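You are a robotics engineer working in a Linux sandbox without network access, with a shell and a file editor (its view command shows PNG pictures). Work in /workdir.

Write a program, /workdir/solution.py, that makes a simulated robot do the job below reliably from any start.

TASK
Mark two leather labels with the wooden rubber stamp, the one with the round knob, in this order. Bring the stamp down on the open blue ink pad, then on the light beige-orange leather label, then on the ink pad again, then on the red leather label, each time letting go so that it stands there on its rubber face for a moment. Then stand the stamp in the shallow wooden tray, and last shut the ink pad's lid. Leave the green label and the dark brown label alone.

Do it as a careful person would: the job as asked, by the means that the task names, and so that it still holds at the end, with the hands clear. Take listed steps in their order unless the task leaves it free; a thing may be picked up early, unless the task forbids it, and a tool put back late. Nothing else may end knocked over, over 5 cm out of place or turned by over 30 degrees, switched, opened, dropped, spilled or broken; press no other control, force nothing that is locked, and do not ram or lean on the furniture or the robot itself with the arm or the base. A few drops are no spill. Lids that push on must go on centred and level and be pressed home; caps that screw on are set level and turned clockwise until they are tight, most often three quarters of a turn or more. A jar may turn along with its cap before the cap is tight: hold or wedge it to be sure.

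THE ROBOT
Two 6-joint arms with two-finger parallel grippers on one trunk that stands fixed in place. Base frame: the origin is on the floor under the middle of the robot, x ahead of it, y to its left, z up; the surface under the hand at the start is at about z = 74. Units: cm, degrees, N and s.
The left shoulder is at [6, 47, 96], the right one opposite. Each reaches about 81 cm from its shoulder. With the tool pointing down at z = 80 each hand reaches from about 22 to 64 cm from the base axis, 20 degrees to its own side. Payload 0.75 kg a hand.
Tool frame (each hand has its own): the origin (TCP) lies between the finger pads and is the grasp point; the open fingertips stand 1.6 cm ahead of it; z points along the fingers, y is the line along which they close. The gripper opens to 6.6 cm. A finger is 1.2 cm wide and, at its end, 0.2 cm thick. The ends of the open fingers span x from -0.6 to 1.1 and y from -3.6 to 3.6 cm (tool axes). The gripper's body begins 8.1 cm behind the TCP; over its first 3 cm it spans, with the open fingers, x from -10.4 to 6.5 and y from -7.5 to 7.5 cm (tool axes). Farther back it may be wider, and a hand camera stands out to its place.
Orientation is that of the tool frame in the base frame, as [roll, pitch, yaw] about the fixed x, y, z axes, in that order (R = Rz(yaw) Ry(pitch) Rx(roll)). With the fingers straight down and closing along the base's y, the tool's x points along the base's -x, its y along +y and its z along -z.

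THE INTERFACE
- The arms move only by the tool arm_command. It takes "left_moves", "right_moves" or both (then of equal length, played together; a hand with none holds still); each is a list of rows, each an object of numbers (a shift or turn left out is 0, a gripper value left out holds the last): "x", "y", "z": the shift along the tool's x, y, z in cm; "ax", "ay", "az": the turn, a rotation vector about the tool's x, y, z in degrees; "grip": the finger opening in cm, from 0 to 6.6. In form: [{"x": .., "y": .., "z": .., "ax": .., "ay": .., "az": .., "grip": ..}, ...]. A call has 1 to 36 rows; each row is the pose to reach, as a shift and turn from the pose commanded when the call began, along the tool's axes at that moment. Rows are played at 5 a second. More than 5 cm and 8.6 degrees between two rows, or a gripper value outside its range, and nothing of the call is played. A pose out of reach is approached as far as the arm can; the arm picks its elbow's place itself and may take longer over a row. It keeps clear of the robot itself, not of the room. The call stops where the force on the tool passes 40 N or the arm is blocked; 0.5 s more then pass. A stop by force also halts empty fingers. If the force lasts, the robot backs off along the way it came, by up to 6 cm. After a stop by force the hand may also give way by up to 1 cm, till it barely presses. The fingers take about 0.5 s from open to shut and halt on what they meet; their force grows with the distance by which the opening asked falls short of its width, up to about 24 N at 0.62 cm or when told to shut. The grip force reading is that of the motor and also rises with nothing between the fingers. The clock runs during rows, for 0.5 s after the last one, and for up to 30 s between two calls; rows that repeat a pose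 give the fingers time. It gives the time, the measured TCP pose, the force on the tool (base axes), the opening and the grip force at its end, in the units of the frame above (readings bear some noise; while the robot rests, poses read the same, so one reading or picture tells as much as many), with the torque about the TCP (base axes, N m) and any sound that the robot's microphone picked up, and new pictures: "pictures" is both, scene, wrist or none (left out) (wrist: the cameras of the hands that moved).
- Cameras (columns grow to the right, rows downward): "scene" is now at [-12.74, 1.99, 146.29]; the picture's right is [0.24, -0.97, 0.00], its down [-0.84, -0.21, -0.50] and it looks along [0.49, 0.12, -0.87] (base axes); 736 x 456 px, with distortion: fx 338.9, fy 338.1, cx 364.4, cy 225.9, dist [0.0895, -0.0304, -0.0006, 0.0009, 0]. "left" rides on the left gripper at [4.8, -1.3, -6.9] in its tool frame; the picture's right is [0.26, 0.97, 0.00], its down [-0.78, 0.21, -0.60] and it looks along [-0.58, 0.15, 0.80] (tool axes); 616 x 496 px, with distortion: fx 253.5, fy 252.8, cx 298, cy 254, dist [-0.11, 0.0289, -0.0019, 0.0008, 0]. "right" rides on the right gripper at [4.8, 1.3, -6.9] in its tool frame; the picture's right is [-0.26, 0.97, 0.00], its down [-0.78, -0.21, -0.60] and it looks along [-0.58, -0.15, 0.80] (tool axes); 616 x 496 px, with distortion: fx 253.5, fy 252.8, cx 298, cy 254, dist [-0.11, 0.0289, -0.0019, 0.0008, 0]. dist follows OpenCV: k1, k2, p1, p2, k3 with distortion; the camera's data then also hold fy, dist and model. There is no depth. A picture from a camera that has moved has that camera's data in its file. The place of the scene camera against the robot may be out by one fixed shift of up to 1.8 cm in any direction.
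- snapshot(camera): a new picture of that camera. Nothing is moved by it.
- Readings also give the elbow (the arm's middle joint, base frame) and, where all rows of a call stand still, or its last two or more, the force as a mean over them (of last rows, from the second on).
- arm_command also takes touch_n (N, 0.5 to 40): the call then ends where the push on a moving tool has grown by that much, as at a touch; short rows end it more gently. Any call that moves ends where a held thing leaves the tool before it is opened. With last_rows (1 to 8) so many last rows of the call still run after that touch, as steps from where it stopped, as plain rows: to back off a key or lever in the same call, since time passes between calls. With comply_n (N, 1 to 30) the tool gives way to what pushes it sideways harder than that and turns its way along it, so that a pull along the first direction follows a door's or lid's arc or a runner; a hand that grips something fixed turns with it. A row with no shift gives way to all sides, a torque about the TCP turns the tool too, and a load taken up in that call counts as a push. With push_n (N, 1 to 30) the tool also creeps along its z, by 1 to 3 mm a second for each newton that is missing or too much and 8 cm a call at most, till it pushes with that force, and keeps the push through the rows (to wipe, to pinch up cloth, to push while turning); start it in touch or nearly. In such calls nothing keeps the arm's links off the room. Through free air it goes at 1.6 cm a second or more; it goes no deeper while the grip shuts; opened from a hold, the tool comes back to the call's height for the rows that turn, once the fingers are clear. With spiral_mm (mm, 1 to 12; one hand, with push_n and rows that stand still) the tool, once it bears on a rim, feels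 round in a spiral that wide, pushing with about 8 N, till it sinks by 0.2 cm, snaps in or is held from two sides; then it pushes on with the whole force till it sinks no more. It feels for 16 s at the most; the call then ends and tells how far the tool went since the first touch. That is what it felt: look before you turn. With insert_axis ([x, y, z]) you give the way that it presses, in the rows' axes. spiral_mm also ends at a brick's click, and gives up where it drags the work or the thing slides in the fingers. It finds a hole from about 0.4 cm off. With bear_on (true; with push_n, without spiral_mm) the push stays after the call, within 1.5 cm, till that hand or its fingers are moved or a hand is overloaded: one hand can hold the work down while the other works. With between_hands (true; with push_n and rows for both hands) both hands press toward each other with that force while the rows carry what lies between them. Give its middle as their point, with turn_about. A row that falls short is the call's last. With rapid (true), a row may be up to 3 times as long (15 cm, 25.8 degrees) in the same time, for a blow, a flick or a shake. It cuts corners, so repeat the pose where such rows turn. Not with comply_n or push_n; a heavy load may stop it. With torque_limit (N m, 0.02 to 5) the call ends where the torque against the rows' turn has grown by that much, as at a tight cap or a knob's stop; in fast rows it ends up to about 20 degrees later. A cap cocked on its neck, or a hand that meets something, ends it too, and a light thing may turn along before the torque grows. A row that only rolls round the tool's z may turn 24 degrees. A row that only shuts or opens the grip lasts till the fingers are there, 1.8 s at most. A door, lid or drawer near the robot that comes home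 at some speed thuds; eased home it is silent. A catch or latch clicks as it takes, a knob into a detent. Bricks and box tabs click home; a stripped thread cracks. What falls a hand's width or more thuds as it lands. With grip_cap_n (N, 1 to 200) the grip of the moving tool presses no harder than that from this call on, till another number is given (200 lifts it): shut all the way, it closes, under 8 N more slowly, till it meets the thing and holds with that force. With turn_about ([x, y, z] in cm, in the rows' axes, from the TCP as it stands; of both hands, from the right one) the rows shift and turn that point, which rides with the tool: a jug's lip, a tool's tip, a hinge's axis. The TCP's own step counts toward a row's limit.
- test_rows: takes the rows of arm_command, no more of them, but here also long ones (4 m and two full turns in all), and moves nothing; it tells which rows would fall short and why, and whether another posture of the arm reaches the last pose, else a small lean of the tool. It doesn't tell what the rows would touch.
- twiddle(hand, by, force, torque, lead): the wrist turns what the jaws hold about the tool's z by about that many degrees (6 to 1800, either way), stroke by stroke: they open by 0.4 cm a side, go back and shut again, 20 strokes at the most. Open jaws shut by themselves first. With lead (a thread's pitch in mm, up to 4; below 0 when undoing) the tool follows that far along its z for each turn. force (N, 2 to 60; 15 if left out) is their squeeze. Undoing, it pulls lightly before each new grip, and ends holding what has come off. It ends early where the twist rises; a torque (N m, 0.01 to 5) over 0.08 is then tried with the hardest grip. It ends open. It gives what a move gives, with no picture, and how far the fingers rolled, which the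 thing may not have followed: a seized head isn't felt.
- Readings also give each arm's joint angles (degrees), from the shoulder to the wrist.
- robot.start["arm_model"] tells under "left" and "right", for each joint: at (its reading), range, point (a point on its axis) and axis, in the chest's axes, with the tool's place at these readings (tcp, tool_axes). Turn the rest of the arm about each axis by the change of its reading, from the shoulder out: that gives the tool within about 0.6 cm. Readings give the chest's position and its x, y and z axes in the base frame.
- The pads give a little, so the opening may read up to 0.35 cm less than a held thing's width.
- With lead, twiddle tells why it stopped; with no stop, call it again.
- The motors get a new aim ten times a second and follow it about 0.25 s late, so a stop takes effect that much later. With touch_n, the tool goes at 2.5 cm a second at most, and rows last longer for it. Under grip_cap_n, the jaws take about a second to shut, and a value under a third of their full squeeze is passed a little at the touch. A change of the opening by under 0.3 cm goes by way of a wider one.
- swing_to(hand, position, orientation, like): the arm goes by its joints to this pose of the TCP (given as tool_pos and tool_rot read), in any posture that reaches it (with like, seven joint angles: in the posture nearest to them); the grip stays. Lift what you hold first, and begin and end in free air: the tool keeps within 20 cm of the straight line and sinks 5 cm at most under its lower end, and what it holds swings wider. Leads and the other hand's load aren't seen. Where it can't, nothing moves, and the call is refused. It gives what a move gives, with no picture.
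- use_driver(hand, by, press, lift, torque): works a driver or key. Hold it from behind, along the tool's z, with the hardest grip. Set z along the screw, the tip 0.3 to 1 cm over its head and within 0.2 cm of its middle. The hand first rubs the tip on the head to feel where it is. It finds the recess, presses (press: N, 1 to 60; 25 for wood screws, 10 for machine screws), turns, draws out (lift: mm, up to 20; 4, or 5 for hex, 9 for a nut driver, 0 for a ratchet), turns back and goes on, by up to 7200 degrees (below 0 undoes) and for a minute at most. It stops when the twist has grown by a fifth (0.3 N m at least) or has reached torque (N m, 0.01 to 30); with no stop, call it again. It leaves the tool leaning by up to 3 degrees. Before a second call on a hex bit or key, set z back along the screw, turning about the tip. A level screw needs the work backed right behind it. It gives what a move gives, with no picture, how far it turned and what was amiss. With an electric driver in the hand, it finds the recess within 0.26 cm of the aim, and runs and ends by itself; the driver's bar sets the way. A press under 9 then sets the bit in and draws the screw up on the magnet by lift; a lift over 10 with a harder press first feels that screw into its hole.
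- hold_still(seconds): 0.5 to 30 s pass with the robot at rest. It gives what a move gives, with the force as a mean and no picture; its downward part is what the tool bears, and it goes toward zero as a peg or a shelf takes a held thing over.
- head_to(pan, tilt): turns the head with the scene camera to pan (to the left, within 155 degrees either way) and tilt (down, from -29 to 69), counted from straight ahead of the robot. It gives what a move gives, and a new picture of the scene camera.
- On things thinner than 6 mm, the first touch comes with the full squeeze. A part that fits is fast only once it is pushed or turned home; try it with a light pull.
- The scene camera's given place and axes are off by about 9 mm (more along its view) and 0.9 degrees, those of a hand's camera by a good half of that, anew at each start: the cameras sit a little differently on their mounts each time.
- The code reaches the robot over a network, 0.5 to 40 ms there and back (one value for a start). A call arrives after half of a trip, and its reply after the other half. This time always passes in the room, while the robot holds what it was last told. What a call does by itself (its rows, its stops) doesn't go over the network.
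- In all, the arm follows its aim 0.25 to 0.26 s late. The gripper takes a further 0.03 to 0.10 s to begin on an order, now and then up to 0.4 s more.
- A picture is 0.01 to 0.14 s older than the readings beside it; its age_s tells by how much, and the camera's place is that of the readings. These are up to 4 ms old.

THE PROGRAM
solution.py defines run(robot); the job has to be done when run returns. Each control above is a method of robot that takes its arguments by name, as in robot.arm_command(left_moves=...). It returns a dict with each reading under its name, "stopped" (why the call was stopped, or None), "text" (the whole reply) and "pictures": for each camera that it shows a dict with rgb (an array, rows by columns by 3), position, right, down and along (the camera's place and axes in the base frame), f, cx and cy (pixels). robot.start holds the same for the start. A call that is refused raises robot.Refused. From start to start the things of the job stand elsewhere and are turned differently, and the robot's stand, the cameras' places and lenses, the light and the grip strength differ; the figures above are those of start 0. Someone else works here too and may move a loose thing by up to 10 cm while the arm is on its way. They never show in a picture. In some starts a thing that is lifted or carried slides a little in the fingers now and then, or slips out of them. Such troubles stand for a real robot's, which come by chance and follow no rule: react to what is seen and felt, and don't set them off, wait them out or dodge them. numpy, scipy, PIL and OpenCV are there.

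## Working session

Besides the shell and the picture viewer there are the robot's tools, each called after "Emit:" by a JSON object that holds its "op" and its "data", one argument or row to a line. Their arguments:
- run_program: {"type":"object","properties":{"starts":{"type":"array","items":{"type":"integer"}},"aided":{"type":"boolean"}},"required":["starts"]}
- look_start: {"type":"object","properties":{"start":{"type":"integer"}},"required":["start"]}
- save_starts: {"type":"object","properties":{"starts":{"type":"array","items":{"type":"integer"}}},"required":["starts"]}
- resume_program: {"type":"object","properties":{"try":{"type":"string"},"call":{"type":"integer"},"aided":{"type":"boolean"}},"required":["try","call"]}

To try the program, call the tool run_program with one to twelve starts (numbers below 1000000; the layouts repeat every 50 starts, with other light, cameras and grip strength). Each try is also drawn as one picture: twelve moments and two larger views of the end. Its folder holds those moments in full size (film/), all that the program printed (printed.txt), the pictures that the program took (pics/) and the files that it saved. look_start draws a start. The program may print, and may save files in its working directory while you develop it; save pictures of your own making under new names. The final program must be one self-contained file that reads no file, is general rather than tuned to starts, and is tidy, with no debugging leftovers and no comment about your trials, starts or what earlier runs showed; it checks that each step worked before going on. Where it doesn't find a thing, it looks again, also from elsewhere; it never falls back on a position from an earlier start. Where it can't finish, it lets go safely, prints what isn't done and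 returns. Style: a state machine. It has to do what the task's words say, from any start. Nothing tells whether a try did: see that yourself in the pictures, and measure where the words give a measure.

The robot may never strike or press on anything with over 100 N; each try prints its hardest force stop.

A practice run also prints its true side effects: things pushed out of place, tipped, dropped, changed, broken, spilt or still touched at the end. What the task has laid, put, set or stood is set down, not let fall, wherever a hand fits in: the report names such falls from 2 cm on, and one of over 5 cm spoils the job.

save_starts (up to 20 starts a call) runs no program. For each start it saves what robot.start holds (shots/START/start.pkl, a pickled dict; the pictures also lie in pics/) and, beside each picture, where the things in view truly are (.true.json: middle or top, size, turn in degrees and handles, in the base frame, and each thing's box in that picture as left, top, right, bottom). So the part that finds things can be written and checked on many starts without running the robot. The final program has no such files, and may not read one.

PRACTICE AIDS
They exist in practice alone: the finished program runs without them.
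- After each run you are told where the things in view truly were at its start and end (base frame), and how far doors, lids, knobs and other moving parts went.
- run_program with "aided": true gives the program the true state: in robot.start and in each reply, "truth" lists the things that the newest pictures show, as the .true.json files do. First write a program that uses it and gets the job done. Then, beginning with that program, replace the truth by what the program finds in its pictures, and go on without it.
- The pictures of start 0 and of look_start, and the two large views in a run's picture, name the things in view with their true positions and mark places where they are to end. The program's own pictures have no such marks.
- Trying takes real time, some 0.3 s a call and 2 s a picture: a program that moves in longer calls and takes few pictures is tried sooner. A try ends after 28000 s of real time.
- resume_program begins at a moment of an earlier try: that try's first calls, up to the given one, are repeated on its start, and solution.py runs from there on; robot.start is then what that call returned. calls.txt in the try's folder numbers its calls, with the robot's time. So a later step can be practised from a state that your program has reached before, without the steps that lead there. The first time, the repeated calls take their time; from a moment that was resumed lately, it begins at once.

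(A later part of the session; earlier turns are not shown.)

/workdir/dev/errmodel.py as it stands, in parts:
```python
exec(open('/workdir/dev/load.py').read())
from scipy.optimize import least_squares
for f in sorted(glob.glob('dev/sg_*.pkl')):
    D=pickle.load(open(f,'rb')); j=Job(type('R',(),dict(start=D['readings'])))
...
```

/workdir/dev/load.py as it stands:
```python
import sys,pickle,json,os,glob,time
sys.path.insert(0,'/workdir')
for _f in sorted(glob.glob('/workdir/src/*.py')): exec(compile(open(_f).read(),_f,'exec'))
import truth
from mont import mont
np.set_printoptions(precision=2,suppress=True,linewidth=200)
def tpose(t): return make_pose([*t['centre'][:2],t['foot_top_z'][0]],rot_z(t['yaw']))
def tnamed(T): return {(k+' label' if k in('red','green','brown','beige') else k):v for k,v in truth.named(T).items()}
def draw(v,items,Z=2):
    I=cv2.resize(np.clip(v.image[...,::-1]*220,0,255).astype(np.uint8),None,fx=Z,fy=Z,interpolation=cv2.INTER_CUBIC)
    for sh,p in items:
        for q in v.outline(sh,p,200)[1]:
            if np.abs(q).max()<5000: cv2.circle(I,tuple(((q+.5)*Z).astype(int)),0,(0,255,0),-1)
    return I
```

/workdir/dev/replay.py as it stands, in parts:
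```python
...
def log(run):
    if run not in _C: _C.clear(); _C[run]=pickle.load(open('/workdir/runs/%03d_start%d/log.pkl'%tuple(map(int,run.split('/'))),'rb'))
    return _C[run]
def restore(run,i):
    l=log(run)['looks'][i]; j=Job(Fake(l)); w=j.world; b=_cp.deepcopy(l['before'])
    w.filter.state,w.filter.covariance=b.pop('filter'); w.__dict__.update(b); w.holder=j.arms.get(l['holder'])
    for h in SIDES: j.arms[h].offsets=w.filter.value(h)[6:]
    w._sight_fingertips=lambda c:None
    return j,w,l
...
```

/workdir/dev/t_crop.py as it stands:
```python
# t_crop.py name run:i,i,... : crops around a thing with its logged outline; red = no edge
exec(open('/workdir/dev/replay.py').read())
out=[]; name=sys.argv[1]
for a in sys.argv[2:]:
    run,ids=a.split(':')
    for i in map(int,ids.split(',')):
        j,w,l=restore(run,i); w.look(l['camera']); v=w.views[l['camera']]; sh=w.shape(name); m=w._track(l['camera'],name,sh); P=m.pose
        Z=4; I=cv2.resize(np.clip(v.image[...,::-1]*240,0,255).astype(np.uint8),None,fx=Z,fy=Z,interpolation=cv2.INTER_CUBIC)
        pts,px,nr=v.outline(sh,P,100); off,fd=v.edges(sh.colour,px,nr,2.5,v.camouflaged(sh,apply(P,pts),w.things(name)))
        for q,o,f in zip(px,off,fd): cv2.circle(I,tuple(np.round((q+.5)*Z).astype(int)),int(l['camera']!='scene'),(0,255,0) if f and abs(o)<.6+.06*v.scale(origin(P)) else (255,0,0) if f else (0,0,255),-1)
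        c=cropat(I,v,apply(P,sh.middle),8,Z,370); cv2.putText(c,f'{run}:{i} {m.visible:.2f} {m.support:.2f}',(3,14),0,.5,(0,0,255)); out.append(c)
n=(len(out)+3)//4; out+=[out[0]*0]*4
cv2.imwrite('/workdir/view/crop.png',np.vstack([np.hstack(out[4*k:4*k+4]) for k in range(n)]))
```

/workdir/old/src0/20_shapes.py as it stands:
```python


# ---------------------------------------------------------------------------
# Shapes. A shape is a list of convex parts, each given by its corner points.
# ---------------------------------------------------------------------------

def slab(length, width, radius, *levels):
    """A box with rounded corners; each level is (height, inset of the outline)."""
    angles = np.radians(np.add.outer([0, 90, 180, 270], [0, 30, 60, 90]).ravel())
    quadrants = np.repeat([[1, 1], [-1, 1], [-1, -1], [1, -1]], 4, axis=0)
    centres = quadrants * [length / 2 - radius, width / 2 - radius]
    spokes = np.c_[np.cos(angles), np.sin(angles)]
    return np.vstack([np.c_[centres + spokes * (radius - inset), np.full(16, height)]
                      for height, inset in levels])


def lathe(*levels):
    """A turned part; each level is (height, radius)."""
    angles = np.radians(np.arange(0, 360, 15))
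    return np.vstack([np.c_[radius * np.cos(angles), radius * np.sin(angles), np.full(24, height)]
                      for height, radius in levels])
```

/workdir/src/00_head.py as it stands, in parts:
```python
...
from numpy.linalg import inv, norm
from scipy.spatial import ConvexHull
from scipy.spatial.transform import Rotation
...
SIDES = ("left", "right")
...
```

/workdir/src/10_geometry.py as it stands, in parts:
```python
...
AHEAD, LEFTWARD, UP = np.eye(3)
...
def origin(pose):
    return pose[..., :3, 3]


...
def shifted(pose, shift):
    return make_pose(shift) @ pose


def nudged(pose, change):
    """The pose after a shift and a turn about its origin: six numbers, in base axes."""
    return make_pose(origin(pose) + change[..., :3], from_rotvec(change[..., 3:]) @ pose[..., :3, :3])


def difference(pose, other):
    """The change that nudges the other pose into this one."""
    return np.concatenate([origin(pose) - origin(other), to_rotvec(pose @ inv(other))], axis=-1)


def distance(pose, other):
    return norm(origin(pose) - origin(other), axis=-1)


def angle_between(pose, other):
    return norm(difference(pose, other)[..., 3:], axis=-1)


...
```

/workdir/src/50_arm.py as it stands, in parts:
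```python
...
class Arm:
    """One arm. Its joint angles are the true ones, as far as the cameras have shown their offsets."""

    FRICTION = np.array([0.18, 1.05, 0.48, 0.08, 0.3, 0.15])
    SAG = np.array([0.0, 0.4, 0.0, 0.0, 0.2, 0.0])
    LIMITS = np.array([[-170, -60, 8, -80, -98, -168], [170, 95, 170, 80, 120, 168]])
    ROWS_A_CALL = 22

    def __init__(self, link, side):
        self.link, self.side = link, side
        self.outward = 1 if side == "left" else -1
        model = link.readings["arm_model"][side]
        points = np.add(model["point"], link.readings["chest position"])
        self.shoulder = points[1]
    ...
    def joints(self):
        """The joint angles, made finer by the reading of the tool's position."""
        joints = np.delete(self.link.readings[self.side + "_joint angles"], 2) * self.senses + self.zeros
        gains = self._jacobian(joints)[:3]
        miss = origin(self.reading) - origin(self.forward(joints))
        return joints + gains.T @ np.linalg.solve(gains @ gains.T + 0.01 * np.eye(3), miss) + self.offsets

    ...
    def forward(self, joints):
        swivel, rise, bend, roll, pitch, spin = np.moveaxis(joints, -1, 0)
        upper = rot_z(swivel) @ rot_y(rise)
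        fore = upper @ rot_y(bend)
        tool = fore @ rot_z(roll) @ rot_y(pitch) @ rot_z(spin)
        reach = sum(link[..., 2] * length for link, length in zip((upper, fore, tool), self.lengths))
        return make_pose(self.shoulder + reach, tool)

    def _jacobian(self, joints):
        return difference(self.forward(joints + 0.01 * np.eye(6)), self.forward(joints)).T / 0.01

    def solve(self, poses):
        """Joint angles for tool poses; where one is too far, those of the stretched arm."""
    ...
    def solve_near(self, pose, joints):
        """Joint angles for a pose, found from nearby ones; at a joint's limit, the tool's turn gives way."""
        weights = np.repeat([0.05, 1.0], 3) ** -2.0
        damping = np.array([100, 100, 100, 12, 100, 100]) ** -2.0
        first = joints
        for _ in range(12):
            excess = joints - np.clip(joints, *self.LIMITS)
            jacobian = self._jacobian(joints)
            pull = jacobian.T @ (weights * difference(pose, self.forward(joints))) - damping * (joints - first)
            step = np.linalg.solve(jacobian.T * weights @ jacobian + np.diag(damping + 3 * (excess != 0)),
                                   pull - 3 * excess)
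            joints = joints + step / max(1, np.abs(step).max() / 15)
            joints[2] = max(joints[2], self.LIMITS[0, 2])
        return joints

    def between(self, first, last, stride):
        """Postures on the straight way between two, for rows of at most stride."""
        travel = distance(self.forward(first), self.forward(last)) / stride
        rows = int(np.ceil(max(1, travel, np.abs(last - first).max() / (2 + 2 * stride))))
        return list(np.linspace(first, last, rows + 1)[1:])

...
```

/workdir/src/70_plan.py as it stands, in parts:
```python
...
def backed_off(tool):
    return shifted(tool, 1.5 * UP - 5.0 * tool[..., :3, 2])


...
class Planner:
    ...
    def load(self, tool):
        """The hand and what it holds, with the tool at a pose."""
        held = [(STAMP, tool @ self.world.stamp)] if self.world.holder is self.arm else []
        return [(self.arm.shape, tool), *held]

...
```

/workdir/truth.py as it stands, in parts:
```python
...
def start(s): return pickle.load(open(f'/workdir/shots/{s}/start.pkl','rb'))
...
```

View /workdir/view/a.png

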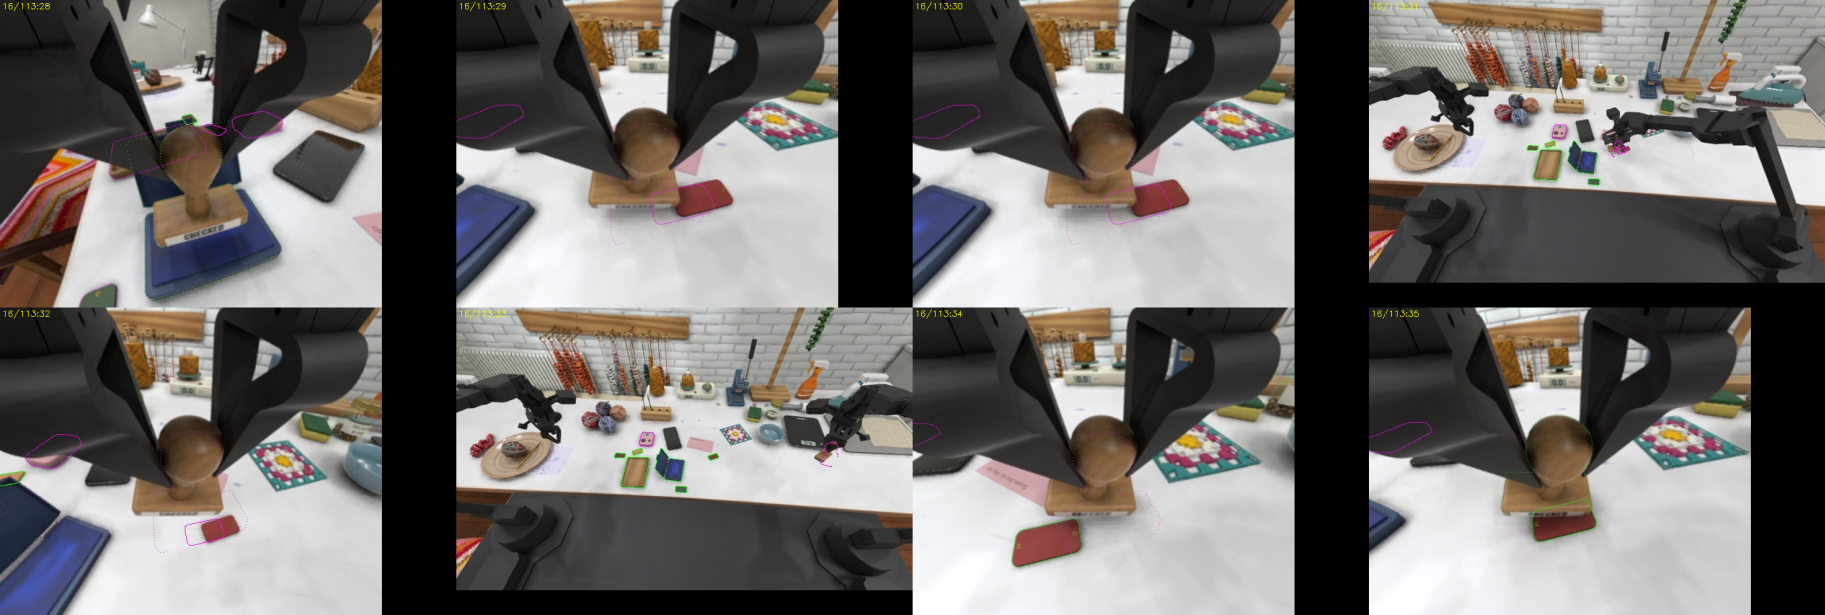

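```bash
cd /workdir && export OMP_NUM_THREADS=1 OPENBLAS_NUM_THREADS=1 && cat > dev/t_path.py <<'E'
# t_path.py run a b : commanded rows of calls a..b as joints
exec(open('/workdir/dev/replay.py').read())
run=sys.argv[1]; a,b=map(int,sys.argv[2:4]); C=log(run)['calls']; j,w,l=restore(run,0)
cmd={s:j.arms[s].reading for s in SIDES}
for n,(c,k,r) in enumerate(C[:b],1):
    j.link.readings={**j.link.readings,**r}
    for s in SIDES:
        if s+'_moves' in k:
            arm=j.arms[s]; arm.offsets=np.zeros(6); P=[cmd[s]@nudged(np.eye(4),np.array([x[q] for q in ('x','y','z','ax','ay','az')])) for x in k[s+'_moves']]
            cmd[s]=arm.reading if r['stopped'] or 'out of reach' in r['text'] else P[-1]
            if n>=a:
                print('call',n,s,'t',r['time_s'])
                for p in P: print('    ',origin(p).round(1),arm.solve(p).round(0))
                print('  ->',origin(arm.reading),arm.joints.round(0),r[s+'_force'],arm.opening,[x for x in r['text'].split('\n') if 'reach' in x or 'heard' in x or 'longer' in x])
E
python dev/t_path.py 16/113 99 103; python - <<'E'
import pickle
m=pickle.load(open('/workdir/shots/0/start.pkl','rb'))['arm_model']['right']; print(m['range'],m['at'])
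E
cat dev/t_sing.py
```

```text
call 99 right t 126.4
     [36.2  6.8 84.1] [ 57.  59.  48.  14.  53. -33.]
     [36.2  6.8 85. ] [ 57.  59.  48.  14.  55. -33.]
     [36.1  6.8 85.9] [ 57.  58.  47.  14.  56. -33.]
     [36.1  6.8 86.8] [ 57.  57.  47.  14.  57. -32.]
  -> [35.85  6.29 84.39] [ 57.  59.  47.  14.  57. -32.] [-0.9, -2.8, -9.2] 2.75 []
call 101 right t 127.9
     [36.8  5.7 86. ] [ 57.  57.  49.  12.  55. -26.]
     [37.7  4.7 86. ] [ 56.  56.  51.  10.  55. -21.]
  -> [37.31  4.56 84.18] [ 56.  58.  50.  10.  55. -21.] [15.8, 23.6, -3.8] 2.75 []
call 102 right t 130.2
     [37.1  4.3 84. ] [ 56.  58.  49.   8.  58. -21.]
     [36.6  4.  82. ] [ 57.  62.  46.   7.  61. -21.]
     [36.   3.1 80.3] [ 58.  65.  42.   4.  67. -22.]
     [35.5  2.1 78.8] [ 59.  68.  38.   1.  73. -22.]
     [35.1  1.  77.5] [ 59.  72.  34.  -2.  79. -22.]
     [34.7 -0.2 76.3] [ 60.  75.  31.  -5.  85. -23.]
     [34.3 -1.4 75.4] [ 61.  78.  27.  -8.  91. -23.]
     [33.9 -2.7 74.7] [ 62.  82.  23. -11.  97. -23.]
     [33.4 -4.  74.1] [ 63.  85.  19. -14. 103. -24.]
     [32.9 -5.2 73.8] [ 64.  88.  15. -17. 109. -24.]
     [32.3 -6.4 73.6] [ 64.  92.  11. -20. 115. -24.]
     [31.6 -7.5 73.5] [ 65.  95.   7. -23. 120. -25.]
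  -> [34.65 -1.84 79.01] [ 62.  77.  22. -13.  98. -23.] [-11.6, -21.4, 28.5] 2.61 ['right hand out of reach, approached as far as the arm can: row 9 (row 9: joint 2 at its end (1 is at the shoulder); short by 0.5 cm and 3.0 degrees)']
call 103 right t 134.4
     [35.4 -1.5 79.9] [ 62.  75.  25. -13.  95. -20.]
     [36.1 -1.2 80.8] [ 61.  73.  27. -13.  92. -17.]
     [36.7 -1.3 81.1] [ 61.  71.  30. -12.  89. -14.]
     [37.4 -1.4 81.3] [ 60.  69.  32. -12.  87. -11.]
     [38.  -1.5 81.6] [ 59.  68.  35. -12.  84.  -8.]
     [38.6 -1.7 81.8] [ 58.  66.  37. -12.  81.  -5.]
     [39.2 -1.9 82.1] [ 58.  65.  40. -11.  78.  -2.]
     [39.8 -2.  82.4] [ 57.  63.  42. -11.  75.   2.]
     [40.3 -2.3 82.7] [ 56.  61.  45. -11.  73.   5.]
     [40.9 -2.5 83.1] [ 55.  60.  47. -11.  70.   8.]
     [41.4 -2.8 83.4] [ 55.  58.  50. -10.  67.  11.]
     [41.9 -3.1 83.7] [ 54.  56.  52. -10.  64.  14.]
     [42.3 -3.5 84.1] [ 53.  55.  55. -10.  61.  17.]
     [42.7 -3.9 84.5] [52. 53. 57. -9. 59. 20.]
     [43.1 -4.3 84.9] [52. 52. 60. -9. 56. 23.]
     [43.5 -4.7 85.3] [51. 50. 62. -9. 53. 26.]
     [43.9 -5.1 85.7] [50. 48. 64. -9. 50. 29.]
     [44.2 -5.6 86.1] [49. 47. 67. -8. 47. 32.]
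  -> [43.08 -6.86 79.86] [49. 53. 67. -8. 49. 31.] [13.5, 16.7, -5.9] 2.48 []
[[-175.0, 175.0], [-104.0, 70.0], [0.0, 0.0], [2.0, 178.0], [-175.0, 175.0], [-105.0, 126.0], [-175.0, 175.0]] [55.4, 33.09, 0.0, 58.74, 0.01, 88.99, 55.27]
exec(open('/workdir/dev/replay.py').read())
for run in sys.argv[1:]:
    G=log(run); j=Job(Fake(G['looks'][0])); cmd={s:j.arms[s].reading for s in SIDES}
    for i,(c,k,r) in enumerate(G['calls']):
        j.link.readings={**j.link.readings,**r}
        if c!='arm_command': continue
        s=[s for s in SIDES if s+'_moves' in k][0]; rows=np.array([[x[q] for q in('x','y','z','ax','ay','az')] for x in k[s+'_moves']])
        P=cmd[s]@nudged(np.eye(4),rows); Q=j.arms[s].solve(np.array([cmd[s],*P])); bad='out of reach' in r['text']
        if (np.sign(Q[:,4])!=np.sign(Q[0,4])).any() or bad:
            m=np.abs(Q[:,4]).argmin(); print(run,i+1,s,'BAD' if bad else '','row',m,'of',len(rows),'pitch',Q[max(m-1,0):m+2,4].round(1),'roll',Q[max(m-1,0):m+2,3].round(0))
        cmd[s]=j.arms[s].reading if bad or r['stopped'] else P[-1]
```

```bash
cd /workdir && export OMP_NUM_THREADS=1 OPENBLAS_NUM_THREADS=1 && cp src/50_arm.py /tmp/50_old.py && python - <<'E'
from dev.ed import *
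sub('00','from scipy.spatial import ConvexHull','from scipy.optimize import least_squares\nfrom scipy.spatial import ConvexHull')
cut('50','        weights = np.repeat([0.05, 1.0], 3) ** -2.0','    def between','''        weights = 1 / np.array([0.05, 0.05, 0.05, 1, 1, 1, 100, 100, 100, 12, 100, 100])
        return least_squares(lambda angles: weights * np.r_[difference(self.forward(angles), pose), angles - joints],
                             np.clip(joints, *self.LIMITS),
                             lambda angles: weights[:, None] * np.r_[self._jacobian(angles), np.eye(6)],
                             bounds=self.LIMITS, xtol=1e-5, ftol=1e-5).x

''')
sub('50','[-170, -60, 8, -80,','[-170, -60, 14, -80,')
E
cat > dev/t_near.py <<'E'
exec(open('/workdir/dev/replay.py').read())
j,w,l=restore('16/113',28); arm=j.arms['right']; N={}; exec(open('/tmp/50_old.py').read(),globals().copy(),N); old=N['Arm'].solve_near
rng=np.random.default_rng(0); R=[]; t=0
for k in range(300):
    q=np.array([rng.uniform(20,65),rng.uniform(20,70),rng.uniform(22,100),rng.uniform(-40,40),rng.uniform(-40,90),rng.uniform(-100,100)]); P=arm.forward(q)
    T=[backed_off(P),shifted(P,10*UP),nudged(P,np.r_[rng.normal(0,.5,3),rng.normal(0,2,3)]),nudged(P,np.r_[0,0,1,rng.normal(0,25,3)])][k%4]
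    t0=time.time(); a=arm.solve_near(T,q); t+=time.time()-t0; b=old(arm,T,q)
    R.append([distance(arm.forward(a),T),distance(arm.forward(b),T),angle_between(arm.forward(a),T),angle_between(arm.forward(b),T),np.abs(a-q).max(),np.abs(b-q).max()])
R=np.array(R)
for k in range(4): print(np.median(R[k::4],0),R[k::4].max(0))
print(t/300)
E
python dev/t_near.py; python dev/t_crop.py "row counter" 16/113:3,26,32,14 16/115:3,14,42 16/107:20
```

```text
[ 0.    0.    0.02  0.02 11.08 11.08] [ 0.01  0.01  2.33  2.33 25.87 25.87]
[ 0.    0.    0.83  0.83 17.61 17.98] [ 5.44 25.89 19.91 49.04 64.99 55.13]
[0.   0.   0.04 0.04 4.91 4.91] [ 0.04  2.53  2.24  3.06 20.91 22.55]
[ 0.    0.    0.68  0.72 43.54 48.58] [  0.4   37.12  45.39  62.33  98.83 112.79]
0.006538804372151693
```

View /workdir/view/crop.png

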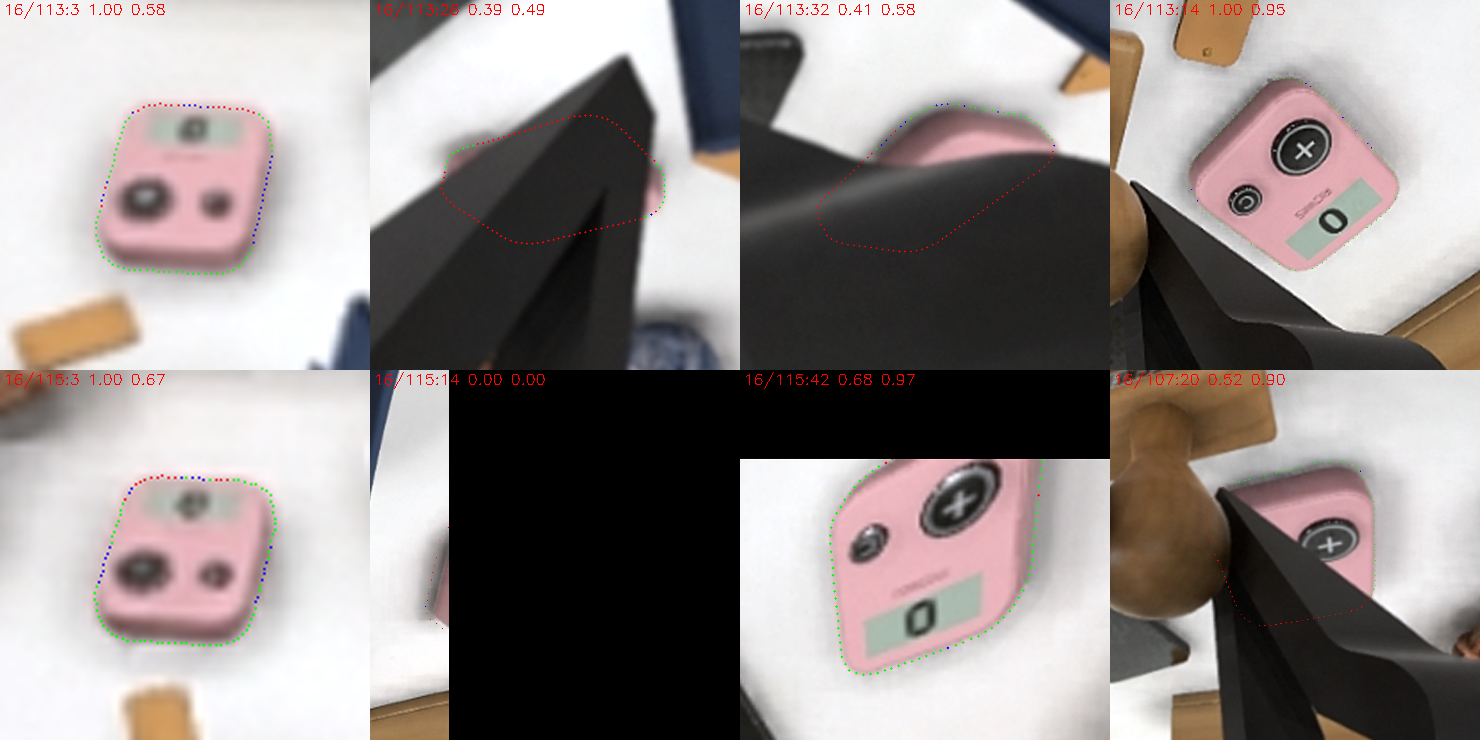

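```bash
cd /workdir && wc -l src/*.py && cat build.sh && cat src/00_head.py src/10_geometry.py src/20_shapes.py
```

```text
   37 src/00_head.py
   97 src/10_geometry.py
  122 src/20_shapes.py
  151 src/30_view.py
   85 src/40_match.py
  195 src/50_arm.py
  253 src/60_world.py
  258 src/70_plan.py
  389 src/80_job.py
 1587 total
#!/bin/bash
# build.sh [final | fault "kind,kind" SEED]
cd /workdir; cat src/*.py > solution.py; [ "$1" = final ] || cat dev/wrap.py >> solution.py
if [ "$1" = fault ]; then echo "KINDS='$2'.split(','); SEED=${3:-0}" >> solution.py; cat dev/fault.py >> solution.py; fi
python -m py_compile solution.py && wc -l solution.py
"""Stamp two leather labels, stand the stamp in its tray and shut the ink pad.

The job is a state machine (class Job, at the end). It finds things by fitting
their outlines to the camera pictures, keeps their places in a filter that also
learns how far the cameras and hands lie from their readings, and looks again
before and after every step.

Lengths are in cm, angles in degrees, and poses are 4 x 4 matrices.
"""

import itertools
from collections import namedtuple
from contextlib import suppress
from copy import copy
from enum import Enum, auto
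from functools import lru_cache

import cv2
import numpy as np
from numpy.linalg import inv, norm
from scipy.optimize import least_squares
from scipy.spatial import ConvexHull
from scipy.spatial.transform import Rotation

TABLE_Z = 74.0
OPEN = 6.6
SIDES = ("left", "right")


class Setback(Exception):
    """A step did not work out."""


class FellShort(Setback):
    """An arm did not get to a pose that it was given."""


# ---------------------------------------------------------------------------
# Geometry
# ---------------------------------------------------------------------------

AHEAD, LEFTWARD, UP = np.eye(3)


def from_rotvec(vector):
    vector = np.array(vector, float)
    rotation = Rotation.from_rotvec(vector.reshape(-1, 3), degrees=True)
    return rotation.as_matrix().reshape(*vector.shape, 3)


def to_rotvec(matrix):
    return Rotation.from_matrix(matrix[..., :3, :3]).as_rotvec(degrees=True)


def rot_x(angle):
    return from_rotvec(np.multiply.outer(angle, AHEAD))


def rot_y(angle):
    return from_rotvec(np.multiply.outer(angle, LEFTWARD))


def rot_z(angle):
    return from_rotvec(np.multiply.outer(angle, UP))


def make_pose(position=(0, 0, 0), rotation=np.eye(3)):
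    pose = np.zeros(np.broadcast_shapes(np.shape(position)[:-1], rotation.shape[:-2]) + (4, 4))
    pose[..., :3, :3], pose[..., :3, 3], pose[..., 3, 3] = rotation, position, 1
    return pose


def origin(pose):
    return pose[..., :3, 3]


def apply(pose, points):
    return np.asarray(points) @ pose[:3, :3].T + origin(pose)


def shifted(pose, shift):
    return make_pose(shift) @ pose


def nudged(pose, change):
    """The pose after a shift and a turn about its origin: six numbers, in base axes."""
    return make_pose(origin(pose) + change[..., :3], from_rotvec(change[..., 3:]) @ pose[..., :3, :3])


def difference(pose, other):
    """The change that nudges the other pose into this one."""
    return np.concatenate([origin(pose) - origin(other), to_rotvec(pose @ inv(other))], axis=-1)


def distance(pose, other):
    return norm(origin(pose) - origin(other), axis=-1)


def angle_between(pose, other):
    return norm(difference(pose, other)[..., 3:], axis=-1)


def wrap(angle, period=360.0):
    return (angle + period / 2) % period - period / 2


def bearing(vector):
    return np.degrees(np.arctan2(vector[..., 1], vector[..., 0]))


def lean(vector):
    """The angle between a vector and the vertical."""
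    return np.degrees(np.arctan2(np.hypot(vector[..., 0], vector[..., 1]), vector[..., 2]))


def ramp(value, low, high):
    return np.clip((value - low) / (high - low), 0, 1)


def grid(*axes):
    """Every combination of the values given for each axis, one to a row."""
    return np.stack(np.meshgrid(*axes, indexing="ij"), axis=-1).reshape(-1, len(axes)).astype(float)


def around(reach, step):
    """Evenly spaced values from -reach to reach, zero among them."""
    return np.linspace(-reach, reach, 2 * int(np.ceil(reach / step)) + 1)


def tool_rotation(heading, tilt):
    """Fingers down, tipped by tilt toward heading, with the camera behind them."""
    return rot_z(heading) @ rot_y(180 - tilt)


# ---------------------------------------------------------------------------
# Shapes. A thing's origin is the middle of its foot, and its x is its long way.
# ---------------------------------------------------------------------------

class Shape:
    """A colour and a form made of convex parts, each given by its corner points.

    The function `telling` picks the points whose outline can be trusted to show that colour.
    The outline of a hollow thing is that of its `envelope`.
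    """

    def __init__(self, colour, *parts, telling=lambda points: np.ones(len(points), bool), envelope=None):
        hulls = [ConvexHull(part) for part in parts]
        self.colour, self.telling = colour, telling
        self.parts = [hull.points[hull.vertices] for hull in hulls]
        self.planes = [np.unique(hull.equations.round(4), axis=0) for hull in hulls]
        self.outlined = self.parts if envelope is None else [envelope]
        corners = np.vstack(self.outlined)
        self.middle = (corners.min(axis=0) + corners.max(axis=0)) / 2
        self.grain = max(0.4, 0.11 * norm(corners - self.middle, axis=1).max())
        self.flat = self.middle[2] < 1.5

    def hides(self, pose, eye, points, margin=0.1):
        """Which points the shape hides from an eye."""
        eye, points = apply(inv(pose), eye), apply(inv(pose), points)
        hidden = np.zeros(len(points), bool)
        for planes in self.planes:
            rate = (points - eye) @ planes[:, :3].T + 1e-9
            crossing = (margin - planes[:, :3] @ eye - planes[:, 3]) / rate
            enters = np.where(rate < 0, crossing, 0.0).max(axis=1)
            leaves = np.where(rate > 0, crossing, 0.995).min(axis=1)
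            hidden |= (0 < enters) & (enters < leaves)
        return hidden


def slab(length, width, radius, *levels):
    """A box with rounded corners; each level is (height, inset of the outline)."""
    angles = np.radians(np.add.outer([0, 90, 180, 270], [0, 30, 60, 90]).ravel())
    quadrants = np.repeat([[1, 1], [-1, 1], [-1, -1], [1, -1]], 4, axis=0)
    centres = quadrants * [length / 2 - radius, width / 2 - radius]
    spokes = np.c_[np.cos(angles), np.sin(angles)]
    return np.vstack([np.c_[centres + spokes * (radius - inset), np.full(16, height)]
                      for height, inset in levels])


def lathe(*levels):
    """A turned part; each level is (height, radius)."""
    angles = np.radians(np.arange(0, 360, 15))
    return np.vstack([np.c_[radius * np.cos(angles), radius * np.sin(angles), np.full(24, height)]
                      for height, radius in levels])


def stamp_shape(fallen):
    """Block, neck and knob. One long side of the block wears a white sticker; a fallen stamp shows its rubber."""
    def telling(points):
        height = points[:, 2]
        by_sticker = (0.5 < height) & (height < 1.8) if fallen else height < 1.2
        return (np.abs(points[:, 0]) > 2.5) | ~by_sticker

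    return Shape("wood or rubber" if fallen else "wood",
                 slab(6.2, 3.02, 0.3, (0.0 if fallen else 0.52, 0.16), (0.61, 0), (1.49, 0), (1.78, 0.29)),
                 lathe((1.78, 0.88), (3.54, 0.69)),
                 lathe((3.54, 0.69), (4.8, 1.17), (5.7, 1.55), (6.3, 1.58), (6.9, 1.46), (7.4, 0.93), (7.82, 0.05)),
                 telling=telling)


def tray_shape():
    """A floor and four rims."""
    side, end = grid([-7.4, 7.4], [4.25, 5.0], [0, 1.4]), grid([6.75, 7.5], [-4.9, 4.9], [0, 1.4])
    return Shape("wood", grid([-7, 7], [-4.5, 4.5], [-0.1, 0]), side, end, side * [1, -1, 1], end * [-1, 1, 1],
                 envelope=slab(15.05, 10.05, 0.85, (0, 0.2), (1.25, 0), (1.4, 0.16)))


@lru_cache
def pad_shape(lid_angle):
    """The ink pad's case, its lid and the lid's tab."""
    hinge = make_pose(HINGE, rot_x(-lid_angle))
    return Shape("blue", slab(11.0, 7.2, 0.6, (0, 0), (0.95, 0)),
                 apply(hinge, slab(10.92, 7.0, 0.47, (0, 0), (0.49, 0)) - [0, 3.85, 0]),
                 apply(hinge, grid([-1.37, 1.37], [-7.0, -LID_LENGTH], [0.32, 0.5])))


def finger_pair(opening, *sections):
    """Two fingers; each section is (z, span in x, span in y from the gripping face)."""
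    finger = np.vstack([grid(x, y, [z]) for z, x, y in sections]) + [0, opening / 2, 0]
    return finger, finger * [1, -1, 1]


@lru_cache
def hand_shape(opening):
    """Fingers, their rail, the camera, its bracket and the wrist, in tool axes."""
    fingers = finger_pair(opening, (1.5, [-0.2, 0.9], [-0.1, 0.2]), (-4.0, [-2.2, 2.0], [0, 2.4]),
                          (-8.0, [-2.8, 2.8], [0, 2.9]))
    return Shape("black", *fingers, grid([-2.8, 2.8], [-7.6, 7.6], [-8.1, -14.0]),
                 np.vstack([grid([2.8, 4.5], [-3.5, 3.5], [-6.0]), grid([2.8, 6.6], [-3.5, 3.5], [-8.5, -12])]),
                 grid([-11.5, 0], [-3.0, 3.0], [-10.0, -18.5]), grid([-3.2, 3.2], [-3.2, 3.2], [-14.0, -24.0]))


HINGE = np.array([0.0, 3.7, 1.2])
LID_LENGTH = 8.34
LID_OPEN = 115
KNOB = np.array([0.0, 0.0, 6.1])
LABEL = slab(4.8, 2.6, 0.5, (0, 0), (0.27, 0))
STAMP, FALLEN_STAMP = stamp_shape(fallen=False), stamp_shape(fallen=True)
STAMP_FOOT = Shape("wood", grid([-3.1, 3.1], [-1.6, 1.6], [0, 1.8]))
SHAPES = {
    "pad": pad_shape(LID_OPEN),
    "tray": tray_shape(),
    "stamp": STAMP,
    "red label": Shape("red", LABEL),
    "green label": Shape("green", LABEL),
    "brown label": Shape("brown", LABEL),
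    "beige label": Shape("wood", LABEL),
    "row counter": Shape("pink", slab(8.4, 6.4, 1.4, (0.1, 0.1), (0.3, 0), (1.5, 0), (1.9, 0.3))),
}
FINGERTIPS = Shape("black", *finger_pair(OPEN, (1.47, [-0.12, 0.84], [-0.1, 0.06]),
                                         (-1.6, [-1.18, 1.47], [0.18, 1.33])),
                   telling=lambda points: points[:, 2] > -1.5)
ROBOT_BASE = Shape("black", grid([-20, 17.5], [-70, 70], [TABLE_Z, 83.6]))
CLUTTER = Shape("white", grid([0, 100], [-100, 100], [0, TABLE_Z + 1.0]))
```

```bash
cd /workdir && cat src/30_view.py src/40_match.py
```

```text
# ---------------------------------------------------------------------------
# Pictures
# ---------------------------------------------------------------------------

HUES = {  # middle hue, spread of the hue, least saturation
    "wood": (31.0, 7.5, 0.28), "brown": (18.0, 5.0, 0.28), "red": (3.0, 8.0, 0.38),
    "green": (110.0, 40.0, 0.13), "pink": (-6.0, 10.0, 0.14),
}


def sample(image, pixels, outside=0.0):
    """The image's values at pixels (rows x columns x 2), interpolated."""
    return cv2.remap(image, pixels.astype(np.float32), None, cv2.INTER_LINEAR,
                     borderMode=cv2.BORDER_CONSTANT, borderValue=outside)


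def camera_pose(picture):
    axes = np.array([picture["right"], picture["down"], picture["along"]]).T
    return make_pose(picture["position"], Rotation.from_matrix(axes).as_matrix())


class View:
    """One picture: its lens, its pose, and where it shows which colour."""

    def __init__(self, picture):
        self.pose = camera_pose(picture)
        self.focal = np.array([picture["f"], picture.get("fy", picture["f"])])
        self.centre = np.array([picture["cx"], picture["cy"]])
        self.distortion = picture.get("dist", np.zeros(5))
        rgb = np.asarray(picture["rgb"], np.float32)
        self.size = np.array(rgb.shape[1::-1])
        self.image = rgb / self._table_white(rgb)
        self.shading = np.log(cv2.GaussianBlur(self.image.mean(axis=2), (0, 0), 0.7) + 0.05)
        self.colours = self._colour_maps()

    def _table_white(self, rgb):
        pixels = self.project(grid(range(22, 64), range(-40, 50), [TABLE_Z]))
        pixels = pixels[self.shows(pixels)]
        values = sample(rgb, pixels[None])[0] if len(pixels) > 200 else rgb[::4, ::4].reshape(-1, 3)
        level = values.min(axis=1)
        bright = values[level >= 0.75 * np.percentile(level, 95)]
        unclipped = bright[bright.max(axis=1) < 252]
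        cast = np.median(unclipped if len(unclipped) > 20 else bright, axis=0) + 1
        return (cast / cast.mean() * (np.median(bright) + 1)).astype(np.float32)

    def _colour_maps(self):
        smooth = cv2.GaussianBlur(self.image, (0, 0), 0.7)
        hue, saturation, value = cv2.split(cv2.cvtColor(smooth, cv2.COLOR_RGB2HSV))
        chroma = saturation * value
        maps = {name: (ramp(np.abs(wrap(hue - middle)), 1.2 * spread, 0.8 * spread)
                       * ramp(saturation, least - 0.04, least + 0.04) * ramp(chroma, 0.035, 0.065))
                for name, (middle, spread, least) in HUES.items()}
        bluish = ramp((smooth[..., 2] - smooth[..., 0]) / (value + 0.05), 0.09, 0.15)
        maps["blue"] = bluish * ramp(hue, 188, 196)
        maps["black"] = ramp(value, 0.44, 0.36) * ramp(chroma, 0.065, 0.035) * (1 - bluish)
        maps["white"] = ramp(value, 0.5, 0.6) * ramp(saturation, 0.12, 0.08)
        maps["dark"] = np.maximum(maps["black"], ramp(value, 0.3, 0.24))
        maps["wood or rubber"] = np.minimum(sum(maps[name] for name in ("wood", "brown", "red", "blue")), 1)
        return maps

    def rays(self, points):
        """Where points lie in the picture of an ideal lens of unit focal length."""
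        local = (points - origin(self.pose)) @ self.pose[:3, :3]
        return local[..., :2] / np.maximum(local[..., 2:], 0.05)

    def project(self, points):
        k1, k2, p1, p2 = self.distortion[:4]
        rays = self.rays(points)
        x, y = rays[..., 0], rays[..., 1]
        r2 = np.minimum(x * x + y * y, 3.5)
        gain = 1 + k1 * r2 + k2 * r2 * r2 + np.clip(2 * (p1 * y + p2 * x), -0.1, 0.1)
        return np.stack([x * gain + p2 * r2, y * gain + p1 * r2], -1) * self.focal + self.centre

    def shows(self, pixels, margin=4):
        return np.all((pixels >= margin) & (pixels < self.size - margin), axis=-1)

    def colour_at(self, colour, points):
        return sample(self.colours[colour], self.project(points)[None])[0]

    def scale(self, point):
        """Pixels per cm at a point."""
        return self.focal[0] / max((point - origin(self.pose)) @ self.pose[:3, 2], 3.0)

    def outline(self, shape, pose, count):
        """About count points along a shape's silhouette, their pixels and their outward normals."""
        hulls = []
        for part in shape.outlined:
            rays = self.rays(apply(pose, part))
            order = cv2.convexHull(rays.astype(np.float32), returnPoints=False)[:, 0]
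            sides = np.roll(rays[order], -1, axis=0) - rays[order]
            lengths = norm(sides, axis=1) + 1e-9
            hulls.append((part[order], rays[order], sides[:, ::-1] * [1, -1] / lengths[:, None], lengths))
        spacing = sum(hull[3].sum() for hull in hulls) / count
        points, tangents = [], []
        for hull in hulls:
            corners, _, outward, lengths = hull
            marks = np.interp(np.arange(spacing / 2, lengths.sum() - 1e-9, spacing),
                              np.r_[0, np.cumsum(lengths)], np.arange(len(lengths) + 1))
            side = marks.astype(int)
            along = corners[(side + 1) % len(corners)] - corners[side]
            spots = corners[side] + along * (marks - side)[:, None]
            rays = self.rays(apply(pose, spots)) + np.multiply.outer([0, 4 / self.focal[0]], outward[side])
            free = shape.telling(spots)
            for other in hulls:
                if other is not hull:
                    beyond = rays @ other[2].T - np.sum(other[1] * other[2], axis=1)
                    free &= np.all(beyond.max(axis=2) > 0.25 * spacing, axis=0)
            points.append(spots[free])
            tangents.append(along[free])
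        points, tangents = np.vstack(points), np.vstack(tangents)
        pixels = self.project(apply(pose, points))
        step = self.project(apply(pose, points + 0.01 * tangents)) - pixels
        return points, pixels, step[:, ::-1] * [1, -1] / (norm(step, axis=1, keepdims=True) + 1e-12)

    def in_sight(self, points, others):
        """Which points lie in the picture and behind none of the other (shape, pose) pairs."""
        clear = self.shows(self.project(points))
        for shape, pose in others:
            clear &= ~shape.hides(pose, origin(self.pose), points)
        return clear

    def camouflaged(self, shape, points, others):
        """Which of a shape's points are seen against another thing of the same colour."""
        eye, alike = origin(self.pose), np.zeros(len(points), bool)
        for other, pose in others:
            if other.colour == shape.colour or shape is FALLEN_STAMP:
                alike |= other.hides(pose, eye, eye + 10 * (points - eye), margin=0.7)
        return alike

    def edges(self, colour, pixels, normals, reach, camouflaged):
        """For each outline point, how far out the colour's edge lies, and whether there is one."""
        steps = np.arange(-reach - 5, reach + 3.1, 0.5)
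        lines = pixels[:, None] + normals[:, None] * steps[:, None]
        shade = sample(self.image, lines)
        own = sample(self.colours[colour], lines)
        blocked = np.maximum(own * ~camouflaged[:, None], sample(self.colours["black"], lines, outside=1.0))
        middle = np.arange(10, len(steps) - 6)
        slope = np.zeros(own.shape)
        slope[:, 1:-1] = norm(shade[:, 2:] - shade[:, :-2], axis=2)
        slope = cv2.GaussianBlur(slope, (5, 1), 1.0)
        inner = np.max([own[:, middle - k] for k in (3, 6, 10)], axis=0)
        outer = 1 - np.mean([blocked[:, middle + k] for k in (4, 6)], axis=0)
        peak = (slope[:, middle] >= slope[:, middle - 1]) & (slope[:, middle] > slope[:, middle + 1])
        quality = slope[:, middle] * peak * (inner > 0.5) * (outer > 0.5)
        best = np.argmax(quality * (1 - 0.5 * (steps[middle] / reach) ** 2), axis=1)
        rows = np.arange(len(pixels))
        before, top, after = (slope[rows, middle[best] + k] for k in (-1, 0, 1))
        fine = np.clip(0.25 * (after - before) / (2 * top - before - after + 1e-9), -0.5, 0.5)
        return steps[middle[best]] + fine, quality[rows, best] > 0.005 + 0.03 * norm(shade[rows, middle[best]], axis=1)


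# ---------------------------------------------------------------------------
# Fitting shapes to a picture
# ---------------------------------------------------------------------------

# Of the outline, the share `visible` is in sight, and of that the share `support` lies on an edge.
Match = namedtuple("Match", "pose covariance visible support")

SHAPE_NOISE = np.diag(np.repeat([0.06, 0.6], 3) ** 2)
TILE = 6.0
TILES = grid(np.arange(19, 68, TILE), np.arange(-45, 46, TILE), [TABLE_Z])


def sweep(view, shape, pose, shifts):
    """Of a pose's shifted copies, the one whose outline best encloses the colour, and its score."""
    points, _, normals = view.outline(shape, pose, 40 + 10 * len(shape.outlined))
    pixels = view.project(apply(pose, points) + shifts[:, None])
    step = normals * max(1.5, 0.8 * shape.grain * view.scale(origin(pose)))
    colour = view.colours[shape.colour]
    sameness = sample(colour, pixels + step, 1.0)
    if not shape.flat:
        contrast = np.ptp([sample(view.shading, pixels + k * step) for k in (-0.7, 0, 0.7)], axis=0)
        sameness *= 1 - 0.8 * ramp(contrast, 0.08, 0.25) * view.shows(pixels)
    scores = np.mean(sample(colour, pixels - step) * (1 - sameness), axis=1)
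    return scores.max(), shifted(pose, shifts[scores.argmax()])


def fit(view, shape, start, freedom, others=(), slack=2.0):
    """Pull a shape's outline onto the picture's edges; freedom is how far its pose may give."""
    pose, change, stiffness = start, np.zeros(6), np.diag(np.power(freedom, -2.0))
    scale = view.scale(apply(start, shape.middle))
    stages = np.array([2.0, 1.4, 1.0, 0.6, 0.3, 0.2, 0.15])
    for reach in np.maximum(stages[stages <= slack] * shape.grain * scale, 2.5):
        points, pixels, normals = view.outline(shape, pose, 100 + 30 * len(shape.outlined))
        spots = apply(pose, points)
        camouflaged = view.camouflaged(shape, spots, others)
        offsets, found = view.edges(shape.colour, pixels, normals, reach, camouflaged & ~shape.flat)
        visible = view.in_sight(spots, others) & (found | ~(camouflaged & shape.flat))
        visible &= found | (sample(view.colours["dark"], (pixels + 3 * normals)[None])[0] < 0.5)
        found &= visible
        if found.sum() < 15:
            return Match(start, None, visible.mean(), 0.0)
        points, normals, edge = points[found], normals[found], (pixels + normals * offsets[:, None])[found]
        noise = reach / 3
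        for _ in range(3):
            spots = apply(pose, points)
            pixels = view.project(spots)
            misses = np.sum((edge - pixels) * normals, axis=1)
            gains = np.sum((view.project(spots + 1e-3 * np.eye(3)[:, None]) - pixels) * normals, axis=2).T / 1e-3
            jacobian = np.c_[gains, np.radians(np.cross(spots - origin(pose), gains))]
            weighted = jacobian.T / (noise ** 2 + misses ** 2) / 9  # neighbouring points err alike
            information = weighted @ jacobian + stiffness
            change = change + np.linalg.solve(information, weighted @ misses - stiffness @ change)
            pose = nudged(start, change)
    support = np.sum(np.abs(misses) < 0.6 + 0.06 * scale) / visible.sum()
    depth = np.pad(0.012 * (origin(pose) - origin(view.pose)), (0, 3))
    return Match(pose, inv(information) + np.outer(depth, depth) + SHAPE_NOISE, visible.mean(), support)


def merit(match):
    return match.support * match.visible ** 0.3


def is_plain(match):
    return match.visible > 0.6 and merit(match) > 0.78


def turned(stance, period):
    """A way of resting on the table, turned to every side."""
    return make_pose(rotation=rot_z(np.arange(-period / 2, period / 2, 15))) @ stance


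def seek(view, shape, tiles, stances, freedom, others):
    """The best match on some tiles of the table, for a thing that rests in one of the stances."""
    shifts = grid(around(TILE / 2, shape.grain), around(TILE / 2, shape.grain), [0])
    height = apply(stances[0], shape.middle)[2]
    candidates = []
    for tile in tiles:
        if view.colour_at(shape.colour, tile + 1.5 * shifts + height * UP).mean() > 0.03:
            swept = [sweep(view, shape, shifted(stance, tile), shifts) for stance in stances]
            candidates += sorted(swept, key=lambda pair: -pair[0])[:2]
    candidates.sort(key=lambda pair: -pair[0])
    matches = [fit(view, shape, pose, freedom, others) for score, pose in candidates[:10] if score > 0.25]
    return max(matches, key=merit, default=Match(None, None, 0.0, 0.0))
```

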